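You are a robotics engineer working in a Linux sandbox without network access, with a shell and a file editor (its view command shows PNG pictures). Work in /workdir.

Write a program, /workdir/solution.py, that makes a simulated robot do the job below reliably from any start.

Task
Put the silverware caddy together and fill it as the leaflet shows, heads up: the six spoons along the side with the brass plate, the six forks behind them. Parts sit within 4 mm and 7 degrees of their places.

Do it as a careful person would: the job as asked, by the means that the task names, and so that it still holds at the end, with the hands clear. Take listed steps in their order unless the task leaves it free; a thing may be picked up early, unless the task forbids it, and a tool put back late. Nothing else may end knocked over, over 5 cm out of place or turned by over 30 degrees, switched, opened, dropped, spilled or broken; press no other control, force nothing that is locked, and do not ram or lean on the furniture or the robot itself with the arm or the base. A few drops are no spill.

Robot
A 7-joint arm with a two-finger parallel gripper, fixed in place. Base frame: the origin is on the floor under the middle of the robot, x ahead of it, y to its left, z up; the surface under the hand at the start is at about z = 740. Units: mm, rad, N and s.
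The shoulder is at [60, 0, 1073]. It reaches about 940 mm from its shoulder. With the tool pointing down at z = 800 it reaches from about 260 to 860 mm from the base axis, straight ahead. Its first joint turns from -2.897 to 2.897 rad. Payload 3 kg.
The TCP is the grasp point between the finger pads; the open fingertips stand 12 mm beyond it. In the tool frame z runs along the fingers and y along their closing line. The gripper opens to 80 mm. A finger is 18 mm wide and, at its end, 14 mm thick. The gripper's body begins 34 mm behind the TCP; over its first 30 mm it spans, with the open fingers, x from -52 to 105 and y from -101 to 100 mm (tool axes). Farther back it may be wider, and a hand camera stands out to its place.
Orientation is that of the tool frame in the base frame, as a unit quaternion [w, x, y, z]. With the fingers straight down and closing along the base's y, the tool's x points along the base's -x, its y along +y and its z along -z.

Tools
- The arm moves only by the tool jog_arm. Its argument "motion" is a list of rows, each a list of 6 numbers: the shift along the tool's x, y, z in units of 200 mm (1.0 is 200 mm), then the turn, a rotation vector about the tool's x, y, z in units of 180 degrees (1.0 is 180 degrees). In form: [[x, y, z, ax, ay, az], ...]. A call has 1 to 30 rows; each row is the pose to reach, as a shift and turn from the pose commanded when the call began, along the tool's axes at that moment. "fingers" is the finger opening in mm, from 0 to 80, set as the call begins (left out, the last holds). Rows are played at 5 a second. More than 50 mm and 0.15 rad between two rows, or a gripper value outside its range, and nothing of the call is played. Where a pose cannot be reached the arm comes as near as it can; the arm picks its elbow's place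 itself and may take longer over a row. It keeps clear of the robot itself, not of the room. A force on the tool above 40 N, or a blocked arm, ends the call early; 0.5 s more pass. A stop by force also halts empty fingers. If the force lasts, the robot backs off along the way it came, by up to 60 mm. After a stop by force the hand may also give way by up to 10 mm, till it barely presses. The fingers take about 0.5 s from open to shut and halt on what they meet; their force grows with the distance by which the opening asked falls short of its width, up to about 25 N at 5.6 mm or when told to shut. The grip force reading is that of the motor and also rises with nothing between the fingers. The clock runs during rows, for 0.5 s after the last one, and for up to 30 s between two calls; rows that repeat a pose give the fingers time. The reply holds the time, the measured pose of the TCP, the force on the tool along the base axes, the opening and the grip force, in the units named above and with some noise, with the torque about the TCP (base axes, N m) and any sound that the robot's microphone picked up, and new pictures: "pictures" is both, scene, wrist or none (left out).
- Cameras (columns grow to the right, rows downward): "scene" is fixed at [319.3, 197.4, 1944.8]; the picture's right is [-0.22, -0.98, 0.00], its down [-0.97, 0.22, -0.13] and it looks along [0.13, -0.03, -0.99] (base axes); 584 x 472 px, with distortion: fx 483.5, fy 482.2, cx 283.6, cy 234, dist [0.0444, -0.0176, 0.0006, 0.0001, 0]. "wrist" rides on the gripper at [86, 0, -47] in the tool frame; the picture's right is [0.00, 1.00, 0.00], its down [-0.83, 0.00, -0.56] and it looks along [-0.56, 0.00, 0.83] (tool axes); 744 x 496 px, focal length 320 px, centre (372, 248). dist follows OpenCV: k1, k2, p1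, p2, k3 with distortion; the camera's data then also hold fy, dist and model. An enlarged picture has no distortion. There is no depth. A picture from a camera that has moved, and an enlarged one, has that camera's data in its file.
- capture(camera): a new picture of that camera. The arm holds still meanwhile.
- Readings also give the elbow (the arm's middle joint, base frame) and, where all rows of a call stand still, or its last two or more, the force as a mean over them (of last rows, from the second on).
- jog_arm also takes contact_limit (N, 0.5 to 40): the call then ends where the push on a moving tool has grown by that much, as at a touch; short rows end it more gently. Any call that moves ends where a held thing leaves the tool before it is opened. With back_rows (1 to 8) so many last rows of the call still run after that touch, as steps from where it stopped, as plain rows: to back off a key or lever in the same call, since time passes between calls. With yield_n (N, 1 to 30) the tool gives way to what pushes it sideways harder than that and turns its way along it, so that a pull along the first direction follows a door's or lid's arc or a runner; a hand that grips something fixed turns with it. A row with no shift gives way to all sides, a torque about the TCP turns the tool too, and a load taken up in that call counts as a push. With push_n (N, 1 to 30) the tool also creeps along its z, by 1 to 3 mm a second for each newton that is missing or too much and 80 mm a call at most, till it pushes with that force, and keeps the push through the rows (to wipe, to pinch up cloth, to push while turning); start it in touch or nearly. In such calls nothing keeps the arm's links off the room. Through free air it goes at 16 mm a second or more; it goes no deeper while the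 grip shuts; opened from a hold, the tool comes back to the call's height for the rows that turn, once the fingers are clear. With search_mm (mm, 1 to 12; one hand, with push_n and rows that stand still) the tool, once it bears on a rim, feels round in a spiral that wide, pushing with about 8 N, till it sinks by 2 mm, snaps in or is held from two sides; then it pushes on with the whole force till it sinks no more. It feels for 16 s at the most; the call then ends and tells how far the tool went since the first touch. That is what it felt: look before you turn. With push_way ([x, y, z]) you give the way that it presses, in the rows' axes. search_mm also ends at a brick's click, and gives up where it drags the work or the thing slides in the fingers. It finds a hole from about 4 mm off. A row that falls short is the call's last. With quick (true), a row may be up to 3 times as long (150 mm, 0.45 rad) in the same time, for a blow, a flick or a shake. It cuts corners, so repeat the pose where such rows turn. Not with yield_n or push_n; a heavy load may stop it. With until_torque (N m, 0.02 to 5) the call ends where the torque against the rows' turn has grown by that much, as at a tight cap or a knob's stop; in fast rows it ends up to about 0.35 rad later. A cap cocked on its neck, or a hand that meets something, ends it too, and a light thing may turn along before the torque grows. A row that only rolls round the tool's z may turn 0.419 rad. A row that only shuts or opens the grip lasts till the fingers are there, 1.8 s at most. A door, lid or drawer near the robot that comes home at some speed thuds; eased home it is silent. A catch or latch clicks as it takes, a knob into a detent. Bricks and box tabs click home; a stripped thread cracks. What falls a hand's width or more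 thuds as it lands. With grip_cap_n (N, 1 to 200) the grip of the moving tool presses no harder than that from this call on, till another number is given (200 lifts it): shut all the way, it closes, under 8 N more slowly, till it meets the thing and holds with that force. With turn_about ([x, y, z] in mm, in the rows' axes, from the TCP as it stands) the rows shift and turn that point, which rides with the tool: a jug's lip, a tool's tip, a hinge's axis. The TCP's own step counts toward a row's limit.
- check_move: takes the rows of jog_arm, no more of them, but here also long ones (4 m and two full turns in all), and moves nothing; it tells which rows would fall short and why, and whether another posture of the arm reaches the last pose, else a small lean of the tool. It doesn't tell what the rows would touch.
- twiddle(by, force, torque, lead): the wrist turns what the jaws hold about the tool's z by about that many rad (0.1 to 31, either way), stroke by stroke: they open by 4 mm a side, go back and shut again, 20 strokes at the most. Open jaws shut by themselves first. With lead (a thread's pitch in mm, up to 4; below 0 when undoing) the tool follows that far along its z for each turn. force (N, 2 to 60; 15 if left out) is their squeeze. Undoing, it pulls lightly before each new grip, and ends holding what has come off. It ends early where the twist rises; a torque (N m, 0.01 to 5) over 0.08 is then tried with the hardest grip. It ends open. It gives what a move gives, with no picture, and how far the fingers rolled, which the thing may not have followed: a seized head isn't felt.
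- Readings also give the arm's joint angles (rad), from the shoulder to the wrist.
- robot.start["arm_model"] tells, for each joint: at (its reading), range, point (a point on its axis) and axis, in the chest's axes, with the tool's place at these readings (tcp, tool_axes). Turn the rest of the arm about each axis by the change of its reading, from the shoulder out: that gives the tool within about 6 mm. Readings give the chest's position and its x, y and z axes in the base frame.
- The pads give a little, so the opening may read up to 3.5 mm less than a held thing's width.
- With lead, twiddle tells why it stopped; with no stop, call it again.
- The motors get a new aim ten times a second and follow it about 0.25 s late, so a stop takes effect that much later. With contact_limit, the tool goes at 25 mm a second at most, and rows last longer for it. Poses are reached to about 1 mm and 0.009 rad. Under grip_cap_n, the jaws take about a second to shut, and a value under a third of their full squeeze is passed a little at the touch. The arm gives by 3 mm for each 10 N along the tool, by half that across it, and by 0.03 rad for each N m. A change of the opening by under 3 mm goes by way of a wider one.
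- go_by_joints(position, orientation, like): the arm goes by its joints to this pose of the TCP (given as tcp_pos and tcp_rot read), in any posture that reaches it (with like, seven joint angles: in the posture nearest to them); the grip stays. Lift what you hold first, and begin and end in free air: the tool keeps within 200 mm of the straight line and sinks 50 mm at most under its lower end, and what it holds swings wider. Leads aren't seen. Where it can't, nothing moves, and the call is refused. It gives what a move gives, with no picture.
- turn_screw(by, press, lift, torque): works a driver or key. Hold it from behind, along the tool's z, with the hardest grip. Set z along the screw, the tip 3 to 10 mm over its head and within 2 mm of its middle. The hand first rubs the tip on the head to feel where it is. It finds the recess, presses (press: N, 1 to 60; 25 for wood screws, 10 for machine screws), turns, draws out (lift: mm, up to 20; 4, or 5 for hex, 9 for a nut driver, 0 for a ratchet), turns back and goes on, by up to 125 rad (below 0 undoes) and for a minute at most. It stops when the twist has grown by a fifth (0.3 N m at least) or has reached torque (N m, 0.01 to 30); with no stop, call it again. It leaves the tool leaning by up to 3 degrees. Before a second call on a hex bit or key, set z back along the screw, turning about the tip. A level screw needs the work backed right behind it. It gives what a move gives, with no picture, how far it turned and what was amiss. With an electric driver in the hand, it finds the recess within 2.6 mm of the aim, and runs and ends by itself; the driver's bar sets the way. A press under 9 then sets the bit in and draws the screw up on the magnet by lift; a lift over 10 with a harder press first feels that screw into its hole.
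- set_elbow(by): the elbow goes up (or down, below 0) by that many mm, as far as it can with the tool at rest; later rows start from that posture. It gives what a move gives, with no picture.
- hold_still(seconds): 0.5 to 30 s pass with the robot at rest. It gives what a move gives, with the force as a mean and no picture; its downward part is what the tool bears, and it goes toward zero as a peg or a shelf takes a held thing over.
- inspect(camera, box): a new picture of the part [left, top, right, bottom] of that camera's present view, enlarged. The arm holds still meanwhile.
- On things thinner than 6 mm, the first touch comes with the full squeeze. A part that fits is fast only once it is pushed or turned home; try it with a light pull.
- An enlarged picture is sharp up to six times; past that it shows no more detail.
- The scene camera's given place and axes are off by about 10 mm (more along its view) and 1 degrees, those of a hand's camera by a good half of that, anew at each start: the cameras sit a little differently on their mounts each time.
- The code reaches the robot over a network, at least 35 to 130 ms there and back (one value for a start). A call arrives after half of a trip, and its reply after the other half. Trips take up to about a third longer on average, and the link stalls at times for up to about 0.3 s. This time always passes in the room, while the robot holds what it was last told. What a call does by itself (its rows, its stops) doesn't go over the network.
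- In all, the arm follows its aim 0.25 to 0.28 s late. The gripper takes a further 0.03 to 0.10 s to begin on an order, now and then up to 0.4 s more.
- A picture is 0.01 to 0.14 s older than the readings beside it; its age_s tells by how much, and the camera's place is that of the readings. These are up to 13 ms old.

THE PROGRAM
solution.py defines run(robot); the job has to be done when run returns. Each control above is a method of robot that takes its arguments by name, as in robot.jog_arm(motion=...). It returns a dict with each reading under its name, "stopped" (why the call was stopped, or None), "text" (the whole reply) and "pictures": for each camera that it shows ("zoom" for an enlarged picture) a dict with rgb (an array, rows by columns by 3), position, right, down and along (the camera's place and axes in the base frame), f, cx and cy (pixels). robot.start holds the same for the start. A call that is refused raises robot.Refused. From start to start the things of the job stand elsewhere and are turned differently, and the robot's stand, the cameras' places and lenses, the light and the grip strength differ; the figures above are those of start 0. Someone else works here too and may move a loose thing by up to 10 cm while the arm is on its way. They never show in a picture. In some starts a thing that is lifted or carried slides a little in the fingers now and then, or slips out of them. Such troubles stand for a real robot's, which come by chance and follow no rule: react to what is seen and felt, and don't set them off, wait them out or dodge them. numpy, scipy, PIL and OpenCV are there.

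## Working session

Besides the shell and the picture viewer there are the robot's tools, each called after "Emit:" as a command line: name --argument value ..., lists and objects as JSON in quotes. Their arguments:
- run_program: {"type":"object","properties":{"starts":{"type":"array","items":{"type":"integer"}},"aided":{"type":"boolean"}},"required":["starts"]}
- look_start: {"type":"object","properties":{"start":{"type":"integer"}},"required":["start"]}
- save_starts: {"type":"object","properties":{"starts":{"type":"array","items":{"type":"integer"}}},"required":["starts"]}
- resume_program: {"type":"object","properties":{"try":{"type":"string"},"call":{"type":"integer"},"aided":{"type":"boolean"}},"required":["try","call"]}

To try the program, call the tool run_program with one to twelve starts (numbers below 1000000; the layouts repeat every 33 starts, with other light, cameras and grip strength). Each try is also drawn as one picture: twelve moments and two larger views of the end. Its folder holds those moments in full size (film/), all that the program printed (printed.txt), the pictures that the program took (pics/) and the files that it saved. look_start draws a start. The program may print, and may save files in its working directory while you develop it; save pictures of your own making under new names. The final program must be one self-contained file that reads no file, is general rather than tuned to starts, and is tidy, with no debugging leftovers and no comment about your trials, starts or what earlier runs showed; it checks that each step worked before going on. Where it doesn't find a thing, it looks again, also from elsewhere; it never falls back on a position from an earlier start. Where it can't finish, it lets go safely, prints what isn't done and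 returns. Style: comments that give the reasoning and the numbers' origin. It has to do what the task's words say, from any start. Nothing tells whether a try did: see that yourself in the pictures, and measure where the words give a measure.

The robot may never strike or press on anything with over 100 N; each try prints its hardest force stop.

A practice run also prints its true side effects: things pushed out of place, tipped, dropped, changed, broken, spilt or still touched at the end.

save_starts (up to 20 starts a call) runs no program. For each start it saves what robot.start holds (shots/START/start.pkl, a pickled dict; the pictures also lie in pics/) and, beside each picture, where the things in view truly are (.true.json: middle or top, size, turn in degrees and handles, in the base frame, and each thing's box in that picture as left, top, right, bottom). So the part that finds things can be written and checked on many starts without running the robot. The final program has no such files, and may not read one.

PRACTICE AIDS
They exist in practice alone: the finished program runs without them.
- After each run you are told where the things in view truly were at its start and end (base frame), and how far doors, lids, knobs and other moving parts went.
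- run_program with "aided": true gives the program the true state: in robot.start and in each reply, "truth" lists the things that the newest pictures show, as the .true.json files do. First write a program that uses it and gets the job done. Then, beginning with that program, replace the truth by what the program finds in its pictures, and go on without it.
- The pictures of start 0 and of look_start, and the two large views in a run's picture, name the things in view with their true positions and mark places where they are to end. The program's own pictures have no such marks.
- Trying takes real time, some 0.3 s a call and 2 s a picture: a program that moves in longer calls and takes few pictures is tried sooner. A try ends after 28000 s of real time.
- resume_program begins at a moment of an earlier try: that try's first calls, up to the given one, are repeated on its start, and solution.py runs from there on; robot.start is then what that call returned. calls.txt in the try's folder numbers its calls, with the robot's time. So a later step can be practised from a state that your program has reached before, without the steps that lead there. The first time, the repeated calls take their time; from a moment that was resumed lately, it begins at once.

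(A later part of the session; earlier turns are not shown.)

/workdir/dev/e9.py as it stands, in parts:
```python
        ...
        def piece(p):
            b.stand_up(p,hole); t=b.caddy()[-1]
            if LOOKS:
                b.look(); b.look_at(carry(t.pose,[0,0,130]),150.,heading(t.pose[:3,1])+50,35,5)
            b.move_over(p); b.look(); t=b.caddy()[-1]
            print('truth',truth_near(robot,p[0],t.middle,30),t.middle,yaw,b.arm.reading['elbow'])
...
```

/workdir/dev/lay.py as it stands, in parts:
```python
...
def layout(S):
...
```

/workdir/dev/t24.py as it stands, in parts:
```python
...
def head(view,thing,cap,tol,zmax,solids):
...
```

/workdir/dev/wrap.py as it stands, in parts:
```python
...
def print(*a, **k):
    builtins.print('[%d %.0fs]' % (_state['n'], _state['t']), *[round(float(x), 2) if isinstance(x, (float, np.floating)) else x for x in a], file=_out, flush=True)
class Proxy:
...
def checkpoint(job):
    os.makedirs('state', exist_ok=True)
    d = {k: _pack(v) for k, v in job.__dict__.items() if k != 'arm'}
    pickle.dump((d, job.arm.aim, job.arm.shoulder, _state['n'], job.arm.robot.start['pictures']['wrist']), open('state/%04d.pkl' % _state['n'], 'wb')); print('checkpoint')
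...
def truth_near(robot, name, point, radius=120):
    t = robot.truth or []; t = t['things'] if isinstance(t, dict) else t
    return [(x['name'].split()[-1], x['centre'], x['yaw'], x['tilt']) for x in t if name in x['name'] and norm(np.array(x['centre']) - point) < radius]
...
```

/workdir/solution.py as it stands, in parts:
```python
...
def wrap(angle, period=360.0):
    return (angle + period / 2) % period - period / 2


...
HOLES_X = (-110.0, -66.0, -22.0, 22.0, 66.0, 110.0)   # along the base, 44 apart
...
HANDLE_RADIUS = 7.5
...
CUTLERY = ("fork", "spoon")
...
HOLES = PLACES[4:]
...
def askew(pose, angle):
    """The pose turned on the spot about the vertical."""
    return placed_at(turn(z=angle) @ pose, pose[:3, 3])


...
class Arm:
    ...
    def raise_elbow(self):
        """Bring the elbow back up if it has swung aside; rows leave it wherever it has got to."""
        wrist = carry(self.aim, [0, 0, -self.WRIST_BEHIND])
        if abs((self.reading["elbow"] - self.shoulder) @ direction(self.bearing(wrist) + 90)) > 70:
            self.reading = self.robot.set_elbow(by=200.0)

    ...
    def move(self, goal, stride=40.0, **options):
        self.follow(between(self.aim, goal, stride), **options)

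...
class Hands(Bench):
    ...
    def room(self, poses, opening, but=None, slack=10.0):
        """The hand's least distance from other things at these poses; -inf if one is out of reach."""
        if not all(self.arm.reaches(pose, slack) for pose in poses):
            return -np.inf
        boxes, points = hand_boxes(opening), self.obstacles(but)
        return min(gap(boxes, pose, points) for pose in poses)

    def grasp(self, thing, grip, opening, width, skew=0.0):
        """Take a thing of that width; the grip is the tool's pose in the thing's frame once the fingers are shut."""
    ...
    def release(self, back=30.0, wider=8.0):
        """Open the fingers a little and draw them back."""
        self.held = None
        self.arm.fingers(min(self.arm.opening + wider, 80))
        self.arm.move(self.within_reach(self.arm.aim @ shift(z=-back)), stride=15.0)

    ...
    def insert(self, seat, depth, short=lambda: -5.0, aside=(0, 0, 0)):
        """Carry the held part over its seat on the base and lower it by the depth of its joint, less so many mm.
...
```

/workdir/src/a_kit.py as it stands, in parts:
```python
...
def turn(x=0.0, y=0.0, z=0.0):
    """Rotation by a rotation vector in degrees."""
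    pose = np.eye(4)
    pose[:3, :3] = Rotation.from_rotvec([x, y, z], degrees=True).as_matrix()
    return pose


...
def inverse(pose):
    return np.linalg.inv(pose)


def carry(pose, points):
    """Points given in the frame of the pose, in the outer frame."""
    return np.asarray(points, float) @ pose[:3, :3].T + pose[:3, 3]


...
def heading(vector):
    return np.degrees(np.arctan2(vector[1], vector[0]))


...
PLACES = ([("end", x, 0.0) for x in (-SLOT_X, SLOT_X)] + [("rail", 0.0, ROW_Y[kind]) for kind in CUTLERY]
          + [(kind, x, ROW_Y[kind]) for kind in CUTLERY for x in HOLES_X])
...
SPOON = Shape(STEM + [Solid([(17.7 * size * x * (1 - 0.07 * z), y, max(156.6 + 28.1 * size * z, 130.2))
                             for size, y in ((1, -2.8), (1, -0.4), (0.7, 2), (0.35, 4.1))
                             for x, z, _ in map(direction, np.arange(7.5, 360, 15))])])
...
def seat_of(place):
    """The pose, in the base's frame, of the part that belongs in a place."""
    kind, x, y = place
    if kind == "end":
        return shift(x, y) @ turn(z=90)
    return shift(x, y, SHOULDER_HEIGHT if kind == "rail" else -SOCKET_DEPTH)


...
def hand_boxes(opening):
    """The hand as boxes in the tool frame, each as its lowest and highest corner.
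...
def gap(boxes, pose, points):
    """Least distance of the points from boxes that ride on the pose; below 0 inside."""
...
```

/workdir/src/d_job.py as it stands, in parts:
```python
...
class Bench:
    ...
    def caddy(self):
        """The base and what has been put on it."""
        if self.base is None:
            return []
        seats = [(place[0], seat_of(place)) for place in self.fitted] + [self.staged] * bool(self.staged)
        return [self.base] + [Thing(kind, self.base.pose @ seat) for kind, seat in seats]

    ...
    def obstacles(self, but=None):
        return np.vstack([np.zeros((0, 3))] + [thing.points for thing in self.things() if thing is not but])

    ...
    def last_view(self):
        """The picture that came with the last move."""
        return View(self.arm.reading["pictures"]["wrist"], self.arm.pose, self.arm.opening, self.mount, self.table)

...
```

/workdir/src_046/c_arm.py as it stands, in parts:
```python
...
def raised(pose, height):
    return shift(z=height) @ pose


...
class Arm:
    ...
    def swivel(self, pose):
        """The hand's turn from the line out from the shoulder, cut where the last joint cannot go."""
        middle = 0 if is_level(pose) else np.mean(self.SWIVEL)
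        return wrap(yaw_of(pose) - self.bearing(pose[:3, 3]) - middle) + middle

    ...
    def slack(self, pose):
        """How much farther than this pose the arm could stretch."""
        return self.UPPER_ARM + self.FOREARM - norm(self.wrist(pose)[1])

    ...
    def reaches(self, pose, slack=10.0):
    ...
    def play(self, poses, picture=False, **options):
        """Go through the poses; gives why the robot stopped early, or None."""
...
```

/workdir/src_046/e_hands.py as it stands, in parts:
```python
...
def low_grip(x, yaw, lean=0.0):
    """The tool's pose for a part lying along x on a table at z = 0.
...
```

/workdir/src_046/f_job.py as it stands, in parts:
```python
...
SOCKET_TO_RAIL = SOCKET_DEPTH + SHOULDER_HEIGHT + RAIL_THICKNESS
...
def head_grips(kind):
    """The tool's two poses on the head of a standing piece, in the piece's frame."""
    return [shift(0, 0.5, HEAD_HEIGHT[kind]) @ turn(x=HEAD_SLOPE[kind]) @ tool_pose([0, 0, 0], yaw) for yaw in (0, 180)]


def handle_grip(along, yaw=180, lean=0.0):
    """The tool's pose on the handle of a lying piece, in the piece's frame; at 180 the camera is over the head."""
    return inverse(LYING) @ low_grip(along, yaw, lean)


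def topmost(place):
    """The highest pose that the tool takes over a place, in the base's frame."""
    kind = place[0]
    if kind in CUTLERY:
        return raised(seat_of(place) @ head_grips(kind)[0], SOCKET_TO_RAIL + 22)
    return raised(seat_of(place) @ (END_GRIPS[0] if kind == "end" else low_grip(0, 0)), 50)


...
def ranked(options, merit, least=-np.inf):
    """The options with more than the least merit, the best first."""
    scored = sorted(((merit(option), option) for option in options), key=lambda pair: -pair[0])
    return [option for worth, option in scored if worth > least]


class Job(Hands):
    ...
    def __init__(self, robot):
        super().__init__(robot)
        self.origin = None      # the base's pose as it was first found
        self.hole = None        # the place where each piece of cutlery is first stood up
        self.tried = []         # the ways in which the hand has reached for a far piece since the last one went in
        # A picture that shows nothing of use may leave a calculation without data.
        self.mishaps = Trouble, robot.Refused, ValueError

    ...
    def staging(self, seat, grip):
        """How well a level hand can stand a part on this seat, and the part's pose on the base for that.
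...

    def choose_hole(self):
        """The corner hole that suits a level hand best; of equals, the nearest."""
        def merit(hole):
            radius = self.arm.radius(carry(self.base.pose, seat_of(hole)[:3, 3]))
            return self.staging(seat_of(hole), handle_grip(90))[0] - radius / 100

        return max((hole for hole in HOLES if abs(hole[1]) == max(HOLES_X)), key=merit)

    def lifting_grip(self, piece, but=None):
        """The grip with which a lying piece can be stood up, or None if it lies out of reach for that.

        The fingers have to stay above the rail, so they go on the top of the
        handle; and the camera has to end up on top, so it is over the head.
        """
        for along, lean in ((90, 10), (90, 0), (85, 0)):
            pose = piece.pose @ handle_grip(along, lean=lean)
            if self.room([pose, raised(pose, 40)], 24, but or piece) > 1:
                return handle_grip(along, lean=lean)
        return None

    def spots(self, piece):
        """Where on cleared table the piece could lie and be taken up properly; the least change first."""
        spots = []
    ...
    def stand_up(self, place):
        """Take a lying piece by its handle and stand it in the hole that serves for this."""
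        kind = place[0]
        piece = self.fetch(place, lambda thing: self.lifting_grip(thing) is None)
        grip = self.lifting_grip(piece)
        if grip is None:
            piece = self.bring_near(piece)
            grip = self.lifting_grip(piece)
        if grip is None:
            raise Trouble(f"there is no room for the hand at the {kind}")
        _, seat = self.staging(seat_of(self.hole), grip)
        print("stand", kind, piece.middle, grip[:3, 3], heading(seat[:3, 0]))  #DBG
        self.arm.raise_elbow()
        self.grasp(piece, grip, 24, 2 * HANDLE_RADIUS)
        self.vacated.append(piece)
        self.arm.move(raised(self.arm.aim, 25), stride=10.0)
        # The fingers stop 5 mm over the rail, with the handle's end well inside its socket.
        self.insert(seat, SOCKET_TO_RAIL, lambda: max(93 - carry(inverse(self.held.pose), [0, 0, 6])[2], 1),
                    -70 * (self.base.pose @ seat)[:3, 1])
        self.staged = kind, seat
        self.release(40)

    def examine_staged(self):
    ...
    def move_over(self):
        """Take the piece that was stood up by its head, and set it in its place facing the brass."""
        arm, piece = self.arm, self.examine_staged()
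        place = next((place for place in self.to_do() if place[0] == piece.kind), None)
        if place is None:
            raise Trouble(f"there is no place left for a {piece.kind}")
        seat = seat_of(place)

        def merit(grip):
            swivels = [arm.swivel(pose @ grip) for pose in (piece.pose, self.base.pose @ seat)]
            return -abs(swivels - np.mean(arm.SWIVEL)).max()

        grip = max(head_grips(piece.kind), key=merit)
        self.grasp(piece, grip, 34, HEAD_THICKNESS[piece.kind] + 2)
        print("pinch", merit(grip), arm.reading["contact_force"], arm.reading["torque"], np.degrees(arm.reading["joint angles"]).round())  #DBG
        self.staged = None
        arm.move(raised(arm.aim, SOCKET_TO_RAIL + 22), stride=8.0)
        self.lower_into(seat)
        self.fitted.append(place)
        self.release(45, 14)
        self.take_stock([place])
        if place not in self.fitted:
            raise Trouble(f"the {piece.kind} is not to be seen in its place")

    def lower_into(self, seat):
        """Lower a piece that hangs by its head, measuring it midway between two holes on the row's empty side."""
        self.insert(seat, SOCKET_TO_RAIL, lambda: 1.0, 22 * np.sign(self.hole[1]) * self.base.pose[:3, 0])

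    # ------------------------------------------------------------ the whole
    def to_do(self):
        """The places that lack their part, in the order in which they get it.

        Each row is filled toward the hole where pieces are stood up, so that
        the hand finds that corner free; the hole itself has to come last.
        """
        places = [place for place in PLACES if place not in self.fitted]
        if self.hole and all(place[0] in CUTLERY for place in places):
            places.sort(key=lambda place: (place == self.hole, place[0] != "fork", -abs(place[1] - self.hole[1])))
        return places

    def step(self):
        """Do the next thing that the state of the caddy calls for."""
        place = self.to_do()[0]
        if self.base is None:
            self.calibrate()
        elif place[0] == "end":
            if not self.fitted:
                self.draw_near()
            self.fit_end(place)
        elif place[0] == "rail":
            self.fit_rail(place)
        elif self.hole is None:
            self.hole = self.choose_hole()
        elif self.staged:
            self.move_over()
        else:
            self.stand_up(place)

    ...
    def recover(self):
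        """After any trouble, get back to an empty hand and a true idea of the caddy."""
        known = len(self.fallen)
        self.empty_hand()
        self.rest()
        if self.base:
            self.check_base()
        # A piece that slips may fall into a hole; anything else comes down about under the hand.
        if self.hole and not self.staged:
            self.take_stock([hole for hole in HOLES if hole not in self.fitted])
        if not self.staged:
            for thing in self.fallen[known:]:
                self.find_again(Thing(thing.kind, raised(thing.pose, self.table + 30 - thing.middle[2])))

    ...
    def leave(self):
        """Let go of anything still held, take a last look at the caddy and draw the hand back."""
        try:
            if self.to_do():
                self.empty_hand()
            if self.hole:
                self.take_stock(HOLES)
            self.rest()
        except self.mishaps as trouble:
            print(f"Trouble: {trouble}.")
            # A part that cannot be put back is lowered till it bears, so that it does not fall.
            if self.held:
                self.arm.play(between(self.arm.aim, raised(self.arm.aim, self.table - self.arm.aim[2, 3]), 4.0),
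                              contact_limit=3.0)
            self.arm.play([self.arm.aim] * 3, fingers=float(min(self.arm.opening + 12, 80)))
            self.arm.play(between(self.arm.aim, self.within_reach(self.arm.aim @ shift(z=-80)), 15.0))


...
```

```bash
cd /workdir && cat > dev/f3.py <<'E'
__name__='x'
exec(open('/workdir/dev/lay.py').read())
j=layout(32); j.loose=[]; B=j.base.pose=np.eye(4)
hole=('spoon',110.,-34.)
j.fitted=[p for p in PLACES if p!=hole]
pts=j.obstacles()
wall=np.array([(x,-102-(z+26)*np.tan(np.radians(30)),z) for x in range(-330,331,10) for z in range(-26,260,10)])
for along,lean in itertools.product((90,98,119),(0,10,15,20)):
    g=handle_grip(along,lean=lean)
    own=gap(hand_boxes(24)[:3],g,SPOON.points)
    table=carry(low_grip(0,180,lean),[105,0,-34])[2]
    row=[]
    for H in (1,9,17,25,33,41):
        best=[]
        for ang in range(0,360,2):
            goal=seat_of(hole)@turn(z=ang)@g
            a=heading(-goal[:3,2])
            if not -40<a<30: continue
            r=min(gap(hand_boxes(24),raised(goal,H+h),pts) for h in (0,15,30,50))
            best.append((r,-a,gap(hand_boxes(24),raised(goal,H),wall)))
        ok=[b for b in best if b[0]>4]
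        row.append('H%d:'%H+('a %.0f..%.0f r%.0f w%.0f'%(min(b[1] for b in ok),max(b[1] for b in ok),max(ok)[0],max(b[2] for b in ok)) if ok else '(%.0f)'%max(best)[0]))
    print(along,lean,'own %.0f table %.0f'%(own,table),' | '.join(row))
for S in (11,13,20,23,32):
    j=layout(S); a=j.arm; B=j.base.pose
    if carry(inverse(B),a.shoulder)[1]<0: j.base.pose=B=B@turn(z=180)
    for x in (-110.,110.):
        out=[]
        for ang in range(0,360,10):
            goal=B@seat_of(('spoon',x,-34.))@turn(z=ang)@handle_grip(119,lean=10)
            d=-(inverse(B)@goal)[:3,2]; aa=-heading(d*[np.sign(x),1,1])
            if -15<aa<35: out.append('a%.0f sl %.0f sw %.0f %s'%(aa,a.slack(goal),a.swivel(goal),a.reaches(goal)))
        print(S,x,out)
E
python3 dev/f3.py
```

```text
90 0 own 33 table 48 H1:(-8) | H9:(-8) | H17:(-4) | H25:(-4) | H33:(-4) | H41:(3)
90 10 own 23 table 31 H1:(-2) | H9:(-1) | H17:(1) | H25:(2) | H33:(3) | H41:a 20..40 r10 w-6
90 15 own 15 table 22 H1:(0) | H9:(2) | H17:a 40..40 r4 w-36 | H25:a 32..40 r6 w-23 | H33:a 24..40 r9 w-11 | H41:a 18..40 r14 w2
90 20 own 8 table 13 H1:(2) | H9:a 36..40 r6 w-30 | H17:a 32..40 r8 w-23 | H25:a 30..40 r11 w-16 | H33:a 24..40 r14 w-5 | H41:a 18..40 r15 w9
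98 0 own 33 table 48 H1:(-8) | H9:(-4) | H17:(-4) | H25:(-4) | H33:(3) | H41:a 20..38 r10 w-12
98 10 own 24 table 31 H1:(-1) | H9:(1) | H17:(2) | H25:(3) | H33:a 20..40 r10 w-6 | H41:a 18..40 r15 w-0
98 15 own 18 table 22 H1:(2) | H9:a 40..40 r4 w-36 | H17:a 32..40 r6 w-23 | H25:a 24..40 r9 w-11 | H33:a 18..40 r14 w2 | H41:a 18..40 r15 w5
98 20 own 11 table 13 H1:a 36..40 r6 w-30 | H9:a 32..40 r8 w-23 | H17:a 30..40 r11 w-16 | H25:a 24..40 r14 w-5 | H33:a 18..40 r15 w9 | H41:a -2..40 r15 w40
119 0 own 33 table 48 H1:(-4) | H9:(0) | H17:a 22..38 r8 w-15 | H25:a 18..38 r14 w-7 | H33:a 12..38 r16 w5 | H41:a 10..38 r17 w14
119 10 own 28 table 31 H1:(3) | H9:a 22..40 r7 w-11 | H17:a 18..40 r15 w-2 | H25:a 4..40 r15 w35 | H33:a 2..40 r17 w40 | H41:a -2..40 r19 w47
119 15 own 23 table 22 H1:a 26..40 r8 w-13 | H9:a 20..40 r13 w-3 | H17:a 18..40 r15 w4 | H25:a 0..40 r16 w39 | H33:a -4..40 r18 w46 | H41:a -12..40 r20 w58
119 20 own 18 table 13 H1:a 26..40 r13 w-10 | H9:a 20..40 r14 w3 | H17:a 18..40 r15 w12 | H25:a -4..40 r16 w44 | H33:a -10..40 r18 w54 | H41:a -18..40 r21 w67
11 -110.0 ['a-10 sl 70 sw -77 True', 'a-0 sl 33 sw -67 True', 'a10 sl -1 sw -57 False', 'a20 sl -33 sw -47 False', 'a30 sl -60 sw -37 False']
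11 110.0 ['a30 sl 60 sw 62 True', 'a20 sl 95 sw 72 True', 'a10 sl 132 sw 81 True', 'a0 sl 170 sw 91 True', 'a-10 sl 207 sw 101 True']
13 -110.0 ['a-10 sl 162 sw -102 True', 'a-0 sl 124 sw -92 True', 'a10 sl 86 sw -82 True', 'a20 sl 49 sw -72 True', 'a30 sl 13 sw -62 True']
13 110.0 ['a30 sl -109 sw 38 False', 'a20 sl -80 sw 48 False', 'a10 sl -48 sw 58 False', 'a0 sl -13 sw 68 False', 'a-10 sl 25 sw 78 True']
20 -110.0 ['a-10 sl -47 sw -69 False', 'a-0 sl -83 sw -59 False', 'a10 sl -116 sw -49 False', 'a20 sl -145 sw -39 False', 'a30 sl -171 sw -29 False']
20 110.0 ['a30 sl 43 sw 72 True', 'a20 sl 80 sw 82 True', 'a10 sl 118 sw 92 True', 'a0 sl 156 sw 102 True', 'a-10 sl 191 sw 112 True']
23 -110.0 ['a-10 sl 125 sw -100 True', 'a-0 sl 87 sw -90 True', 'a10 sl 49 sw -80 True', 'a20 sl 11 sw -70 True', 'a30 sl -24 sw -60 False']
23 110.0 ['a30 sl -119 sw 41 False', 'a20 sl -89 sw 51 False', 'a10 sl -56 sw 61 False', 'a0 sl -20 sw 71 False', 'a-10 sl 18 sw 81 True']
32 -110.0 ['a-10 sl 171 sw -94 True', 'a-0 sl 133 sw -84 True', 'a10 sl 96 sw -74 True', 'a20 sl 60 sw -64 True', 'a30 sl 26 sw -54 True']
32 110.0 ['a30 sl -27 sw 43 False', 'a20 sl 3 sw 53 False', 'a10 sl 36 sw 63 True', 'a0 sl 72 sw 73 True', 'a-10 sl 109 sw 83 True']
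```

```bash
cd /workdir && cmp solution.py runs/046_start22/solution.py && cp solution.py dev/solution_046.py && diff -r src src_046 && python3 - <<'E'
p='src/f_job.py'; s=open(p).read()
def rep(a,b,n=1):
    global s
    assert s.count(a)==n,(a,s.count(a)); s=s.replace(a,b)
rep('''def topmost(place):''','''# The fingers, 18 mm wide, just fit on a spoon's neck, between 108 and 129 mm from the handle's end.
NECK_GRIP = handle_grip(119.7, lean=10)
NECK_WIDTH = 5.8


def over_the_end(hole):
    """The seat of a spoon that a level hand brings to a corner hole along its row.

    The hand comes from 8 degrees behind the row: that takes its body past the
    tree, and not yet near the leaflet.
    """
    return seat_of(hole) @ turn(z=np.sign(hole[1]) * (90 - 8))


def topmost(place):''')
rep('''        self.hole = None        # the place where each piece of cutlery is first stood up
''','''        self.holes = {}         # for forks and for spoons, the place where each is first stood up
''')
rep('''    def choose_hole(self):
        """The corner hole that suits a level hand best; of equals, the nearest."""
        def merit(hole):
            radius = self.arm.radius(carry(self.base.pose, seat_of(hole)[:3, 3]))
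            return self.staging(seat_of(hole), handle_grip(90))[0] - radius / 100

        return max((hole for hole in HOLES if abs(hole[1]) == max(HOLES_X)), key=merit)
''','''    def choose_holes(self):
        """Choose the corner hole that suits a level hand best; of equals, the nearest.

        A hole of the forks is filled before the spoons' turn comes, so these then get one of their own.
        """
        def merit(hole):
            radius = self.arm.radius(carry(self.base.pose, seat_of(hole)[:3, 3]))
            return self.staging(seat_of(hole), handle_grip(90))[0] - radius / 100

        def slack(hole):
            pose = self.base.pose @ over_the_end(hole) @ NECK_GRIP
            return self.arm.slack(pose) if self.arm.reaches(pose) else -np.inf

        corners = [hole for hole in HOLES if abs(hole[1]) == max(HOLES_X)]
        best = max(corners, key=merit)
        own = ranked([hole for hole in corners if hole[0] == "spoon"], slack)
        self.holes = {"fork": best, "spoon": own[0] if own and best[0] == "fork" else best}
        if self.holes["spoon"][0] == "fork":
            print("The spoons' row is too far for a level hand, so the last fork has to follow the spoons.")

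    def behind_forks(self, kind):
        """Whether pieces of this kind have to be stood up behind the full row of forks."""
        return self.holes[kind] != self.holes["fork"]
''')
rep('''        The fingers have to stay above the rail, so they go on the top of the
        handle; and the camera has to end up on top, so it is over the head.
        """
        for along, lean in ((90, 10), (90, 0), (85, 0)):
            pose = piece.pose @ handle_grip(along, lean=lean)
            if self.room([pose, raised(pose, 40)], 24, but or piece) > 1:
                return handle_grip(along, lean=lean)
        return None
''','''        The fingers have to stay above the rail, so they go on the top of the
        handle, or on the neck if the hand also has to stay above an end. The
        camera has to end up on top, so it is over the head.
        """
        grips = [handle_grip(along, lean=lean) for along, lean in ((90, 10), (90, 0), (85, 0))]
        for grip in [NECK_GRIP] if self.behind_forks(piece.kind) else grips:
            pose = piece.pose @ grip
            if self.room([pose, raised(pose, 40)], 24, but or piece) > 1:
                return grip
        return None
''')
rep('''        _, seat = self.staging(seat_of(self.hole), grip)
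        print("stand", kind, piece.middle, grip[:3, 3], heading(seat[:3, 0]))  #DBG
        self.arm.raise_elbow()
        self.grasp(piece, grip, 24, 2 * HANDLE_RADIUS)
        self.vacated.append(piece)
        self.arm.move(raised(self.arm.aim, 25), stride=10.0)
        # The fingers stop 5 mm over the rail, with the handle's end well inside its socket.
        self.insert(seat, SOCKET_TO_RAIL, lambda: max(93 - carry(inverse(self.held.pose), [0, 0, 6])[2], 1),
                    -70 * (self.base.pose @ seat)[:3, 1])
        self.staged = kind, seat
        self.release(40)
''','''        if self.behind_forks(kind):
            # The hand stops 5 mm clear of the tree. As the fingers open past
            # the bowl's 35 mm, it slides the last 25 mm down between them.
            seat, width, stop, wider = over_the_end(self.holes[kind]), NECK_WIDTH, STOP, WIDER
        else:
            # The fingers stop 5 mm over the rail, with the handle's end well inside its socket.
            seat, width, stop, wider = self.staging(seat_of(self.holes[kind]), grip)[1], 2 * HANDLE_RADIUS, 93, 8
        print("stand", kind, piece.middle, grip[:3, 3], heading(seat[:3, 0]))  #DBG
        self.arm.raise_elbow()
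        self.grasp(piece, grip, 24, width)
        self.vacated.append(piece)
        self.arm.move(raised(self.arm.aim, 25), stride=10.0)
        self.insert(seat, SOCKET_TO_RAIL, lambda: max(stop - carry(inverse(self.held.pose), [0, 0, 6])[2], 1),
                    -70 * (self.base.pose @ seat)[:3, 1])
        self.staged = kind, seat
        self.release(40, wider)
''')
rep('''NECK_WIDTH = 5.8
''','''NECK_WIDTH = 5.8
STOP, WIDER = 144, 40
''')
rep('''        seat = seat_of(place)

        def merit(grip):
''','''        seat = seat_of(place)
        if self.behind_forks(piece.kind) and place == self.holes[piece.kind]:
            # The last spoon faces along its row, where its neighbour leaves a finger
            # no room. So the fingers come 50 degrees off the row and turn it as they shut.
            facing = wrap(heading(self.staged[1][:3, 0]), 180)
            piece.pose = askew(piece.pose, np.clip(facing, -40, 40) - facing)

        def merit(grip):
''')
rep('''        self.insert(seat, SOCKET_TO_RAIL, lambda: 1.0, 22 * np.sign(self.hole[1]) * self.base.pose[:3, 0])
''','''        side = np.sign(self.holes[self.held.kind][1])
        self.insert(seat, SOCKET_TO_RAIL, lambda: 1.0, 22 * side * self.base.pose[:3, 0])
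''')
rep('''        Each row is filled toward the hole where pieces are stood up, so that
        the hand finds that corner free; the hole itself has to come last.
        """
        places = [place for place in PLACES if place not in self.fitted]
        if self.hole and all(place[0] in CUTLERY for place in places):
            places.sort(key=lambda place: (place == self.hole, place[0] != "fork", -abs(place[1] - self.hole[1])))
''','''        Each row is filled toward the hole where its pieces are stood up, so
        that the hand finds that corner free for as long as it needs it.
        """
        places = [place for place in PLACES if place not in self.fitted]
        if self.holes and all(place[0] in CUTLERY for place in places):
            places.sort(key=lambda place: (place == self.holes["spoon"], place[0] != "fork",
                                           -abs(place[1] - self.holes[place[0]][1])))
''')
rep('''        elif self.hole is None:
            self.hole = self.choose_hole()
''','''        elif not self.holes:
            self.choose_holes()
''')
rep('if self.hole and not self.staged','if self.holes and not self.staged')
rep('            if self.hole:\n','            if self.holes:\n')
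open(p,'w').write(s)
E
grep -n "self.hole\b" src/*.py; cat > dev/f4.py <<'E'
__name__='x'
exec(open('/workdir/dev/lay.py').read())
j=layout(32); j.loose=[]; B=j.base.pose=np.eye(4)
for x in (110.,-110.):
  hole=('spoon',x,-34.); j.fitted=[p for p in PLACES if p!=hole]; pts=j.obstacles()
  for g,name in ((NECK_GRIP,'neck'),(handle_grip(96,lean=10),'collar')):
    h0=carry(g,[0,0,6])[2]
    print(name,x,round(h0,1),[(stop,round(gap(hand_boxes(46),raised(over_the_end(hole)@g,stop-h0),pts),1)) for stop in range(136,152,2)])
  for f in (82,60,50,40,30):
    P=seat_of(hole)@turn(z=np.sign(x)*f)
    print('  head',f,[round(gap(hand_boxes(34),P@g,pts),1) for g in head_grips('spoon')],'own',round(gap(hand_boxes(34),P@head_grips('spoon')[0],carry(over_the_end(hole),SPOON.points)),1))
for S in (11,13,20,23,32):
    j=layout(S); a=j.arm; B=j.base.pose
    if carry(inverse(B),a.shoulder)[1]<0: j.base.pose=B=B@turn(z=180)
    for place in PLACES[:4]:
        t=[t for t in j.loose if t.kind==place[0]][0]; j.loose.remove(t); j.fitted.append(place)
    j.choose_holes(); print(S,j.holes,[j.lifting_grip(t) is not None for t in j.loose if t.kind=='spoon'],[p[0][0]+'%d'%p[1] for p in j.to_do()])
E
python3 dev/f4.py
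```

```text
neck 110.0 118.7 [(136, -1.7), (138, -0.0), (140, 1.9), (142, 3.9), (144, 5.9), (146, 7.7), (148, 8.1), (150, 8.4)]
collar 110.0 95.0 [(136, -1.7), (138, -0.0), (140, 1.9), (142, 3.9), (144, 5.9), (146, 7.7), (148, 8.1), (150, 8.4)]
  head 82 [-4.9, -4.9] own 13.3
  head 60 [4.5, 4.5] own 9.1
  head 50 [8.2, 8.2] own 6.1
  head 40 [11.5, 11.5] own 3.0
  head 30 [11.9, 11.9] own 0.2
neck -110.0 118.7 [(136, -1.7), (138, -0.0), (140, 1.9), (142, 3.9), (144, 5.9), (146, 7.7), (148, 8.1), (150, 8.4)]
collar -110.0 95.0 [(136, -1.7), (138, -0.0), (140, 1.9), (142, 3.9), (144, 5.9), (146, 7.7), (148, 8.1), (150, 8.4)]
  head 82 [-4.9, -4.9] own 13.3
  head 60 [4.5, 4.5] own 9.1
  head 50 [8.2, 8.2] own 6.1
  head 40 [11.5, 11.5] own 3.0
  head 30 [11.9, 11.9] own 0.2
11 {'fork': ('fork', -110.0, 34.0), 'spoon': ('spoon', 110.0, -34.0)} [True, True, True, True, True] ['f110', 'f66', 'f22', 'f-22', 'f-66', 'f-110', 's-110', 's-66', 's-22', 's22', 's66', 's110']
13 {'fork': ('fork', 110.0, 34.0), 'spoon': ('spoon', -110.0, -34.0)} [True, True, True, True, True] ['f-110', 'f-66', 'f-22', 'f22', 'f66', 'f110', 's110', 's66', 's22', 's-22', 's-66', 's-110']
20 {'fork': ('fork', -110.0, 34.0), 'spoon': ('spoon', 110.0, -34.0)} [True, True, True, True, True] ['f110', 'f66', 'f22', 'f-22', 'f-66', 'f-110', 's-110', 's-66', 's-22', 's22', 's66', 's110']
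23 {'fork': ('fork', 110.0, 34.0), 'spoon': ('spoon', -110.0, -34.0)} [True, False, True, True, True] ['f-110', 'f-66', 'f-22', 'f22', 'f66', 'f110', 's110', 's66', 's22', 's-22', 's-66', 's-110']
32 {'fork': ('fork', 110.0, 34.0), 'spoon': ('spoon', -110.0, -34.0)} [True, True, True, True, True, False] ['f-110', 'f-66', 'f-22', 'f22', 'f66', 'f110', 's110', 's66', 's22', 's-22', 's-66', 's-110']
```

```bash
cd /workdir && python3 - <<'E'
p='src/f_job.py'; s=open(p).read()
s=s.replace("np.clip(facing, -40, 40)","np.clip(facing, -52, 52)").replace("come 50 degrees off the row","come 38 degrees off the row")
open(p,'w').write(s)
E
cat > dev/x10.py <<'E'
import random
_run = run; _Job = Job
def run(robot):
    """test only: forks are skipped (taken as fitted), spoons get the neck or the collar grip"""
    global _t0, Job; _t0 = _time.time(); rng = random.Random()
    robot = Proxy(robot); b = _Job(robot); _state.update(job=b, spy=False); Job = lambda r: b
    choose, stand, examine = b.choose_holes, b.stand_up, b.examine_staged
    def choose_holes():
        choose(); b.fitted += [p for p in HOLES if p[0] == 'fork']; print('holes', b.holes); checkpoint(b)
    def stand_up(place):
        global NECK_GRIP, NECK_WIDTH
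        neck = rng.random() < 0.6
        NECK_GRIP, NECK_WIDTH = (handle_grip(119.7, lean=10), 5.8) if neck else (handle_grip(96, lean=10), 15.0)
        print('VARIANT', 'neck' if neck else 'collar'); stand(place)
        b.arm.play([b.arm.aim], picture=True); b.last_view(); t = b.caddy()[-1]
        print('STAGED', [(np.array(c) - t.middle, y, k) for _, c, y, k in truth_near(robot, 'spoon', t.middle, 35)], heading(t.pose[:3, 0]))
    def examine_staged():
        t = examine(); print('EXAMINED', t.kind, heading(b.staged[1][:3, 0]), heading(t.pose[:3, 0])); return t
    b.choose_holes, b.stand_up, b.examine_staged = choose_holes, stand_up, examine_staged
    try:
        _run(robot)
    except Exception: print(traceback.format_exc()); builtins.print('EXC')
E
dev/build.sh dev/x10.py
```

```text
2143 solution.py
```

Emit:
run_program --starts '[11,13,20,23,32,56,46,53]' --aided true

```text
start 11: the program ran to its end; ended at 224 s after 77 calls; force stops 0; side effects: none; picture: runs/048_start11/film.png
truly, at the start (base frame, mm): slate caddy base middle [450.0, 409.0, 753.0], turned 150.0 degrees; pine tree end middle [252.0, 344.0, 813.0], turned -59.0 degrees; pine tree end middle [399.0, 244.0, 813.0], turned -38.0 degrees; caddy rail middle [310.0, 567.0, 746.0], turned 45.0 degrees; caddy rail middle [570.0, 224.0, 746.0], turned 43.0 degrees; bistro fork middle [186.0, 520.0, 747.0], turned -47.0 degrees; bistro fork middle [145.0, 549.0, 747.0], turned -43.0 degrees; bistro fork middle [119.0, 583.0, 747.0], turned -45.0 degrees; bistro fork middle [87.0, 611.0, 747.0], turned -44.0 degrees; bistro fork middle [37.0, 631.0, 747.0], turned -43.0 degrees; bistro fork middle [56.0, 752.0, 747.0], turned -42.0 degrees; bistro spoon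 middle [553.0, 129.0, 747.0], turned -46.0 degrees; bistro spoon middle [587.0, 103.0, 747.0], turned -43.0 degrees; bistro spoon middle [627.0, 72.0, 747.0], turned -45.0 degrees; bistro spoon middle [653.0, 29.0, 747.0], turned -46.0 degrees; bistro spoon middle [687.0, 3.0, 747.0], turned -43.0 degrees
truly, at the end (base frame, mm): slate caddy base middle [450.0, 409.0, 753.0], turned 150.0 degrees; pine tree end middle [322.0, 482.0, 818.0], turned -120.0 degrees; pine tree end middle [578.0, 336.0, 818.0], turned -120.0 degrees; caddy rail middle [468.0, 439.0, 824.0], turned 150.0 degrees; caddy rail middle [434.0, 379.0, 824.0], turned 150.0 degrees; bistro fork middle [186.0, 520.0, 747.0], turned -47.0 degrees; bistro fork middle [145.0, 549.0, 747.0], turned -43.0 degrees; bistro fork middle [119.0, 583.0, 747.0], turned -45.0 degrees; bistro fork middle [87.0, 611.0, 747.0], turned -44.0 degrees; bistro fork middle [37.0, 631.0, 747.0], turned -43.0 degrees; bistro fork middle [56.0, 752.0, 747.0], turned -42.0 degrees; bistro spoon middle [553.0, 129.0, 747.0], turned -46.0 degrees; bistro spoon middle [587.0, 103.0, 747.0], turned -43.0 degrees; bistro spoon middle [627.0, 72.0, 747.0], turned -45.0 degrees; bistro spoon middle [653.0, 29.0, 747.0], turned -46.0 degrees; bistro spoon middle [687.0, 3.0, 747.0], turned -43.0 degrees
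EXC

start 13: the program ran to its end; ended at 236 s after 78 calls; force stops 0; side effects: none; picture: runs/048_start13/film.png
truly, at the start (base frame, mm): slate caddy base middle [524.0, 409.0, 753.0], turned 118.0 degrees; pine tree end middle [339.0, 360.0, 813.0], turned -49.0 degrees; pine tree end middle [463.0, 219.0, 813.0], turned -23.0 degrees; caddy rail middle [329.0, 516.0, 746.0], turned 45.0 degrees; caddy rail middle [629.0, 216.0, 746.0], turned 45.0 degrees; bistro fork middle [248.0, 515.0, 747.0], turned -43.0 degrees; bistro fork middle [214.0, 546.0, 747.0], turned -43.0 degrees; bistro fork middle [190.0, 583.0, 747.0], turned -45.0 degrees; bistro fork middle [152.0, 605.0, 747.0], turned -46.0 degrees; bistro fork middle [120.0, 645.0, 747.0], turned -43.0 degrees; bistro fork middle [88.0, 739.0, 747.0], turned -36.0 degrees; bistro spoon middle [623.0, 137.0, 747.0], turned -46.0 degrees; bistro spoon middle [658.0, 103.0, 747.0], turned -43.0 degrees; bistro spoon middle [697.0, 72.0, 747.0], turned -45.0 degrees; bistro spoon middle [724.0, 29.0, 747.0], turned -46.0 degrees; bistro spoon middle [758.0, 3.0, 747.0], turned -43.0 degrees
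truly, at the end (base frame, mm): slate caddy base middle [524.0, 409.0, 753.0], turned 118.0 degrees; pine tree end middle [454.0, 539.0, 818.0], turned -152.0 degrees; pine tree end middle [593.0, 280.0, 818.0], turned 29.0 degrees; caddy rail middle [493.0, 393.0, 824.0], turned 118.0 degrees; caddy rail middle [553.0, 426.0, 824.0], turned 118.0 degrees; bistro fork middle [248.0, 515.0, 747.0], turned -43.0 degrees; bistro fork middle [214.0, 546.0, 747.0], turned -43.0 degrees; bistro fork middle [190.0, 583.0, 747.0], turned -45.0 degrees; bistro fork middle [152.0, 605.0, 747.0], turned -46.0 degrees; bistro fork middle [120.0, 645.0, 747.0], turned -43.0 degrees; bistro fork middle [88.0, 739.0, 747.0], turned -36.0 degrees; bistro spoon middle [623.0, 137.0, 747.0], turned -46.0 degrees; bistro spoon middle [658.0, 103.0, 747.0], turned -43.0 degrees; bistro spoon middle [697.0, 72.0, 747.0], turned -45.0 degrees; bistro spoon middle [724.0, 29.0, 747.0], turned -46.0 degrees; bistro spoon middle [758.0, 3.0, 747.0], turned -43.0 degrees
EXC

start 20: the program ran to its end; ended at 218 s after 73 calls; force stops 0; side effects: none; picture: runs/048_start20/film.png
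truly, at the start (base frame, mm): slate caddy base middle [512.0, 462.0, 753.0], turned 159.0 degrees; pine tree end middle [335.0, 394.0, 813.0], turned -50.0 degrees; pine tree end middle [422.0, 261.0, 813.0], turned -78.0 degrees; caddy rail middle [286.0, 538.0, 746.0], turned 47.0 degrees; caddy rail middle [593.0, 251.0, 746.0], turned 45.0 degrees; bistro fork middle [212.0, 545.0, 747.0], turned -46.0 degrees; bistro fork middle [185.0, 587.0, 747.0], turned -46.0 degrees; bistro fork middle [155.0, 619.0, 747.0], turned -45.0 degrees; bistro fork middle [127.0, 657.0, 747.0], turned -46.0 degrees; bistro fork middle [85.0, 680.0, 747.0], turned -43.0 degrees; bistro fork middle [67.0, 767.0, 747.0], turned -41.0 degrees; bistro spoon middle [595.0, 183.0, 747.0], turned -46.0 degrees; bistro spoon middle [623.0, 138.0, 747.0], turned -43.0 degrees; bistro spoon middle [662.0, 108.0, 747.0], turned -45.0 degrees; bistro spoon middle [688.0, 64.0, 747.0], turned -46.0 degrees; bistro spoon middle [723.0, 39.0, 747.0], turned -43.0 degrees
truly, at the end (base frame, mm): slate caddy base middle [512.0, 462.0, 753.0], turned 159.0 degrees; pine tree end middle [376.0, 516.0, 818.0], turned -111.0 degrees; pine tree end middle [649.0, 409.0, 818.0], turned -111.0 degrees; caddy rail middle [524.0, 494.0, 824.0], turned -22.0 degrees; caddy rail middle [500.0, 431.0, 824.0], turned -22.0 degrees; bistro fork middle [212.0, 545.0, 747.0], turned -46.0 degrees; bistro fork middle [185.0, 587.0, 747.0], turned -46.0 degrees; bistro fork middle [155.0, 619.0, 747.0], turned -45.0 degrees; bistro fork middle [127.0, 657.0, 747.0], turned -46.0 degrees; bistro fork middle [85.0, 680.0, 747.0], turned -43.0 degrees; bistro fork middle [67.0, 767.0, 747.0], turned -41.0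 degrees; bistro spoon middle [595.0, 183.0, 747.0], turned -46.0 degrees; bistro spoon middle [623.0, 138.0, 747.0], turned -43.0 degrees; bistro spoon middle [662.0, 108.0, 747.0], turned -45.0 degrees; bistro spoon middle [688.0, 64.0, 747.0], turned -46.0 degrees; bistro spoon middle [723.0, 39.0, 747.0], turned -43.0 degrees
EXC

start 23: the program ran to its end; ended at 223 s after 76 calls; force stops 0; side effects: none; picture: runs/048_start23/film.png
truly, at the start (base frame, mm): slate caddy base middle [471.0, 495.0, 753.0], turned 130.0 degrees; pine tree end middle [350.0, 418.0, 813.0], turned -54.0 degrees; pine tree end middle [326.0, 315.0, 813.0], turned -35.0 degrees; caddy rail middle [279.0, 603.0, 746.0], turned 47.0 degrees; caddy rail middle [553.0, 289.0, 746.0], turned 45.0 degrees; bistro fork middle [172.0, 580.0, 747.0], turned -47.0 degrees; bistro fork middle [145.0, 620.0, 747.0], turned -43.0 degrees; bistro fork middle [119.0, 654.0, 747.0], turned -45.0 degrees; bistro fork middle [80.0, 681.0, 747.0], turned -44.0 degrees; bistro fork middle [50.0, 715.0, 747.0], turned -43.0 degrees; bistro fork middle [21.0, 785.0, 747.0], turned -52.0 degrees; bistro spoon middle [535.0, 189.0, 747.0], turned -48.0 degrees; bistro spoon middle [587.0, 174.0, 747.0], turned -43.0 degrees; bistro spoon middle [627.0, 143.0, 747.0], turned -45.0 degrees; bistro spoon middle [653.0, 100.0, 747.0], turned -46.0 degrees; bistro spoon middle [687.0, 74.0, 747.0], turned -43.0 degrees
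truly, at the end (base frame, mm): slate caddy base middle [471.0, 495.0, 753.0], turned 130.0 degrees; pine tree end middle [566.0, 384.0, 818.0], turned -140.0 degrees; pine tree end middle [375.0, 607.0, 818.0], turned -140.0 degrees; caddy rail middle [445.0, 474.0, 824.0], turned 130.0 degrees; caddy rail middle [498.0, 518.0, 824.0], turned 130.0 degrees; bistro fork middle [172.0, 580.0, 747.0], turned -47.0 degrees; bistro fork middle [145.0, 620.0, 747.0], turned -43.0 degrees; bistro fork middle [119.0, 654.0, 747.0], turned -45.0 degrees; bistro fork middle [80.0, 681.0, 747.0], turned -44.0 degrees; bistro fork middle [50.0, 715.0, 747.0], turned -43.0 degrees; bistro fork middle [21.0, 785.0, 747.0], turned -52.0 degrees; bistro spoon middle [535.0, 189.0, 747.0], turned -48.0 degrees; bistro spoon middle [587.0, 174.0, 747.0], turned -43.0 degrees; bistro spoon middle [627.0, 143.0, 747.0], turned -45.0 degrees; bistro spoon middle [653.0, 100.0, 747.0], turned -46.0 degrees; bistro spoon middle [687.0, 74.0, 747.0], turned -43.0 degrees
EXC

start 32: the program ran to its end; ended at 221 s after 74 calls; force stops 0; side effects: none; picture: runs/048_start32/film.png
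truly, at the start (base frame, mm): slate caddy base middle [483.0, 369.0, 753.0], turned 125.0 degrees; pine tree end middle [318.0, 322.0, 813.0], turned -56.0 degrees; pine tree end middle [401.0, 216.0, 813.0], turned -50.0 degrees; caddy rail middle [279.0, 470.0, 746.0], turned 45.0 degrees; caddy rail middle [581.0, 174.0, 746.0], turned 44.0 degrees; bistro fork middle [181.0, 514.0, 747.0], turned -43.0 degrees; bistro fork middle [155.0, 548.0, 747.0], turned -45.0 degrees; bistro fork middle [116.0, 570.0, 747.0], turned -47.0 degrees; bistro fork middle [76.0, 595.0, 747.0], turned -48.0 degrees; bistro fork middle [91.0, 729.0, 747.0], turned -39.0 degrees; bistro spoon middle [589.0, 93.0, 747.0], turned -47.0 degrees; bistro spoon middle [623.0, 68.0, 747.0], turned -43.0 degrees; bistro spoon middle [662.0, 37.0, 747.0], turned -45.0 degrees; bistro spoon middle [688.0, -6.0, 747.0], turned -47.0 degrees; bistro spoon middle [723.0, -32.0, 747.0], turned -43.0 degrees; bistro spoon middle [864.0, 11.0, 747.0], turned -48.0 degrees
truly, at the end (base frame, mm): slate caddy base middle [483.0, 369.0, 753.0], turned 125.0 degrees; pine tree end middle [398.0, 489.0, 818.0], turned -145.0 degrees; pine tree end middle [569.0, 249.0, 818.0], turned -145.0 degrees; caddy rail middle [456.0, 350.0, 824.0], turned 125.0 degrees; caddy rail middle [512.0, 389.0, 824.0], turned 126.0 degrees; bistro fork middle [219.0, 483.0, 747.0], turned -48.0 degrees; bistro fork middle [181.0, 514.0, 747.0], turned -43.0 degrees; bistro fork middle [155.0, 548.0, 747.0], turned -45.0 degrees; bistro fork middle [116.0, 570.0, 747.0], turned -47.0 degrees; bistro fork middle [76.0, 595.0, 747.0], turned -48.0 degrees; bistro fork middle [91.0, 729.0, 747.0], turned -39.0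 degrees; bistro spoon middle [589.0, 93.0, 747.0], turned -47.0 degrees; bistro spoon middle [623.0, 68.0, 747.0], turned -43.0 degrees; bistro spoon middle [662.0, 37.0, 747.0], turned -45.0 degrees; bistro spoon middle [688.0, -6.0, 747.0], turned -47.0 degrees; bistro spoon middle [723.0, -32.0, 747.0], turned -43.0 degrees
EXC

start 56: the program ran to its end; ended at 286 s after 95 calls; force stops 0; side effects: none; picture: runs/048_start56/film.png
truly, at the start (base frame, mm): slate caddy base middle [471.0, 495.0, 753.0], turned 130.0 degrees; pine tree end middle [350.0, 418.0, 813.0], turned -54.0 degrees; pine tree end middle [326.0, 315.0, 813.0], turned -35.0 degrees; caddy rail middle [279.0, 603.0, 746.0], turned 47.0 degrees; caddy rail middle [553.0, 288.0, 746.0], turned 45.0 degrees; bistro fork middle [172.0, 580.0, 747.0], turned -48.0 degrees; bistro fork middle [145.0, 620.0, 747.0], turned -43.0 degrees; bistro fork middle [120.0, 654.0, 747.0], turned -45.0 degrees; bistro fork middle [80.0, 681.0, 747.0], turned -44.0 degrees; bistro fork middle [50.0, 715.0, 747.0], turned -43.0 degrees; bistro fork middle [22.0, 785.0, 747.0], turned -52.0 degrees; bistro spoon middle [535.0, 189.0, 747.0], turned -48.0 degrees; bistro spoon middle [587.0, 174.0, 747.0], turned -43.0 degrees; bistro spoon middle [627.0, 143.0, 747.0], turned -45.0 degrees; bistro spoon middle [653.0, 100.0, 747.0], turned -47.0 degrees; bistro spoon middle [687.0, 74.0, 747.0], turned -43.0 degrees
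truly, at the end (base frame, mm): slate caddy base middle [471.0, 495.0, 753.0], turned 130.0 degrees; pine tree end middle [566.0, 383.0, 818.0], turned -139.0 degrees; pine tree end middle [376.0, 607.0, 818.0], turned -139.0 degrees; caddy rail middle [498.0, 517.0, 824.0], turned 130.0 degrees; caddy rail middle [446.0, 473.0, 824.0], turned 130.0 degrees; bistro fork middle [172.0, 580.0, 747.0], turned -48.0 degrees; bistro fork middle [145.0, 620.0, 747.0], turned -43.0 degrees; bistro fork middle [120.0, 654.0, 747.0], turned -45.0 degrees; bistro fork middle [80.0, 681.0, 747.0], turned -44.0 degrees; bistro fork middle [50.0, 715.0, 747.0], turned -43.0 degrees; bistro fork middle [22.0, 785.0, 747.0], turned -52.0 degrees; bistro spoon middle [535.0, 189.0, 747.0], turned -48.0 degrees; bistro spoon middle [587.0, 174.0, 747.0], turned -43.0 degrees; bistro spoon middle [627.0, 143.0, 747.0], turned -45.0 degrees; bistro spoon middle [653.0, 100.0, 747.0], turned -47.0 degrees; bistro spoon middle [687.0, 74.0, 747.0], turned -43.0 degrees
EXC

start 46: the program ran to its end; ended at 234 s after 84 calls; force stops 0; side effects: none; picture: runs/048_start46/film.png
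truly, at the start (base frame, mm): slate caddy base middle [524.0, 409.0, 753.0], turned 118.0 degrees; pine tree end middle [339.0, 360.0, 813.0], turned -49.0 degrees; pine tree end middle [464.0, 219.0, 813.0], turned -23.0 degrees; caddy rail middle [329.0, 515.0, 746.0], turned 45.0 degrees; caddy rail middle [629.0, 216.0, 746.0], turned 45.0 degrees; bistro fork middle [248.0, 515.0, 747.0], turned -43.0 degrees; bistro fork middle [214.0, 546.0, 747.0], turned -43.0 degrees; bistro fork middle [190.0, 583.0, 747.0], turned -45.0 degrees; bistro fork middle [152.0, 605.0, 747.0], turned -47.0 degrees; bistro fork middle [121.0, 644.0, 747.0], turned -43.0 degrees; bistro fork middle [88.0, 738.0, 747.0], turned -36.0 degrees; bistro spoon middle [623.0, 136.0, 747.0], turned -46.0 degrees; bistro spoon middle [658.0, 103.0, 747.0], turned -43.0 degrees; bistro spoon middle [697.0, 72.0, 747.0], turned -45.0 degrees; bistro spoon middle [724.0, 29.0, 747.0], turned -47.0 degrees; bistro spoon middle [758.0, 3.0, 747.0], turned -43.0 degrees
truly, at the end (base frame, mm): slate caddy base middle [524.0, 409.0, 753.0], turned 118.0 degrees; pine tree end middle [454.0, 538.0, 818.0], turned -152.0 degrees; pine tree end middle [594.0, 279.0, 818.0], turned 28.0 degrees; caddy rail middle [494.0, 393.0, 824.0], turned 119.0 degrees; caddy rail middle [553.0, 425.0, 824.0], turned 118.0 degrees; bistro fork middle [248.0, 515.0, 747.0], turned -43.0 degrees; bistro fork middle [214.0, 546.0, 747.0], turned -43.0 degrees; bistro fork middle [190.0, 583.0, 747.0], turned -45.0 degrees; bistro fork middle [152.0, 605.0, 747.0], turned -47.0 degrees; bistro fork middle [121.0, 644.0, 747.0], turned -43.0 degrees; bistro fork middle [88.0, 738.0, 747.0], turned -36.0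 degrees; bistro spoon middle [623.0, 136.0, 747.0], turned -46.0 degrees; bistro spoon middle [658.0, 103.0, 747.0], turned -43.0 degrees; bistro spoon middle [697.0, 72.0, 747.0], turned -45.0 degrees; bistro spoon middle [724.0, 29.0, 747.0], turned -47.0 degrees; bistro spoon middle [758.0, 3.0, 747.0], turned -43.0 degrees
EXC

start 53: the program ran to its end; ended at 218 s after 77 calls; force stops 0; side effects: none; picture: runs/048_start53/film.png
truly, at the start (base frame, mm): slate caddy base middle [512.0, 462.0, 753.0], turned 159.0 degrees; pine tree end middle [335.0, 394.0, 813.0], turned -50.0 degrees; pine tree end middle [422.0, 261.0, 813.0], turned -78.0 degrees; caddy rail middle [286.0, 538.0, 746.0], turned 47.0 degrees; caddy rail middle [593.0, 251.0, 746.0], turned 45.0 degrees; bistro fork middle [212.0, 545.0, 747.0], turned -46.0 degrees; bistro fork middle [185.0, 587.0, 747.0], turned -46.0 degrees; bistro fork middle [155.0, 619.0, 747.0], turned -45.0 degrees; bistro fork middle [127.0, 657.0, 747.0], turned -46.0 degrees; bistro fork middle [85.0, 680.0, 747.0], turned -43.0 degrees; bistro fork middle [67.0, 767.0, 747.0], turned -41.0 degrees; bistro spoon middle [595.0, 183.0, 747.0], turned -46.0 degrees; bistro spoon middle [623.0, 138.0, 747.0], turned -43.0 degrees; bistro spoon middle [662.0, 108.0, 747.0], turned -45.0 degrees; bistro spoon middle [688.0, 64.0, 747.0], turned -46.0 degrees; bistro spoon middle [723.0, 39.0, 747.0], turned -43.0 degrees
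truly, at the end (base frame, mm): slate caddy base middle [512.0, 462.0, 753.0], turned 159.0 degrees; pine tree end middle [375.0, 516.0, 818.0], turned -111.0 degrees; pine tree end middle [649.0, 408.0, 818.0], turned -111.0 degrees; caddy rail middle [524.0, 494.0, 824.0], turned -22.0 degrees; caddy rail middle [500.0, 431.0, 824.0], turned -21.0 degrees; bistro fork middle [212.0, 545.0, 747.0], turned -46.0 degrees; bistro fork middle [185.0, 587.0, 747.0], turned -46.0 degrees; bistro fork middle [155.0, 619.0, 747.0], turned -45.0 degrees; bistro fork middle [127.0, 657.0, 747.0], turned -46.0 degrees; bistro fork middle [85.0, 680.0, 747.0], turned -43.0 degrees; bistro fork middle [67.0, 767.0, 747.0], turned -41.0 degrees; bistro spoon middle [595.0, 183.0, 747.0], turned -46.0 degrees; bistro spoon middle [623.0, 138.0, 747.0], turned -43.0 degrees; bistro spoon middle [662.0, 108.0, 747.0], turned -45.0 degrees; bistro spoon middle [688.0, 64.0, 747.0], turned -46.0 degrees; bistro spoon middle [723.0, 39.0, 747.0], turned -43.0 degrees
EXC
```

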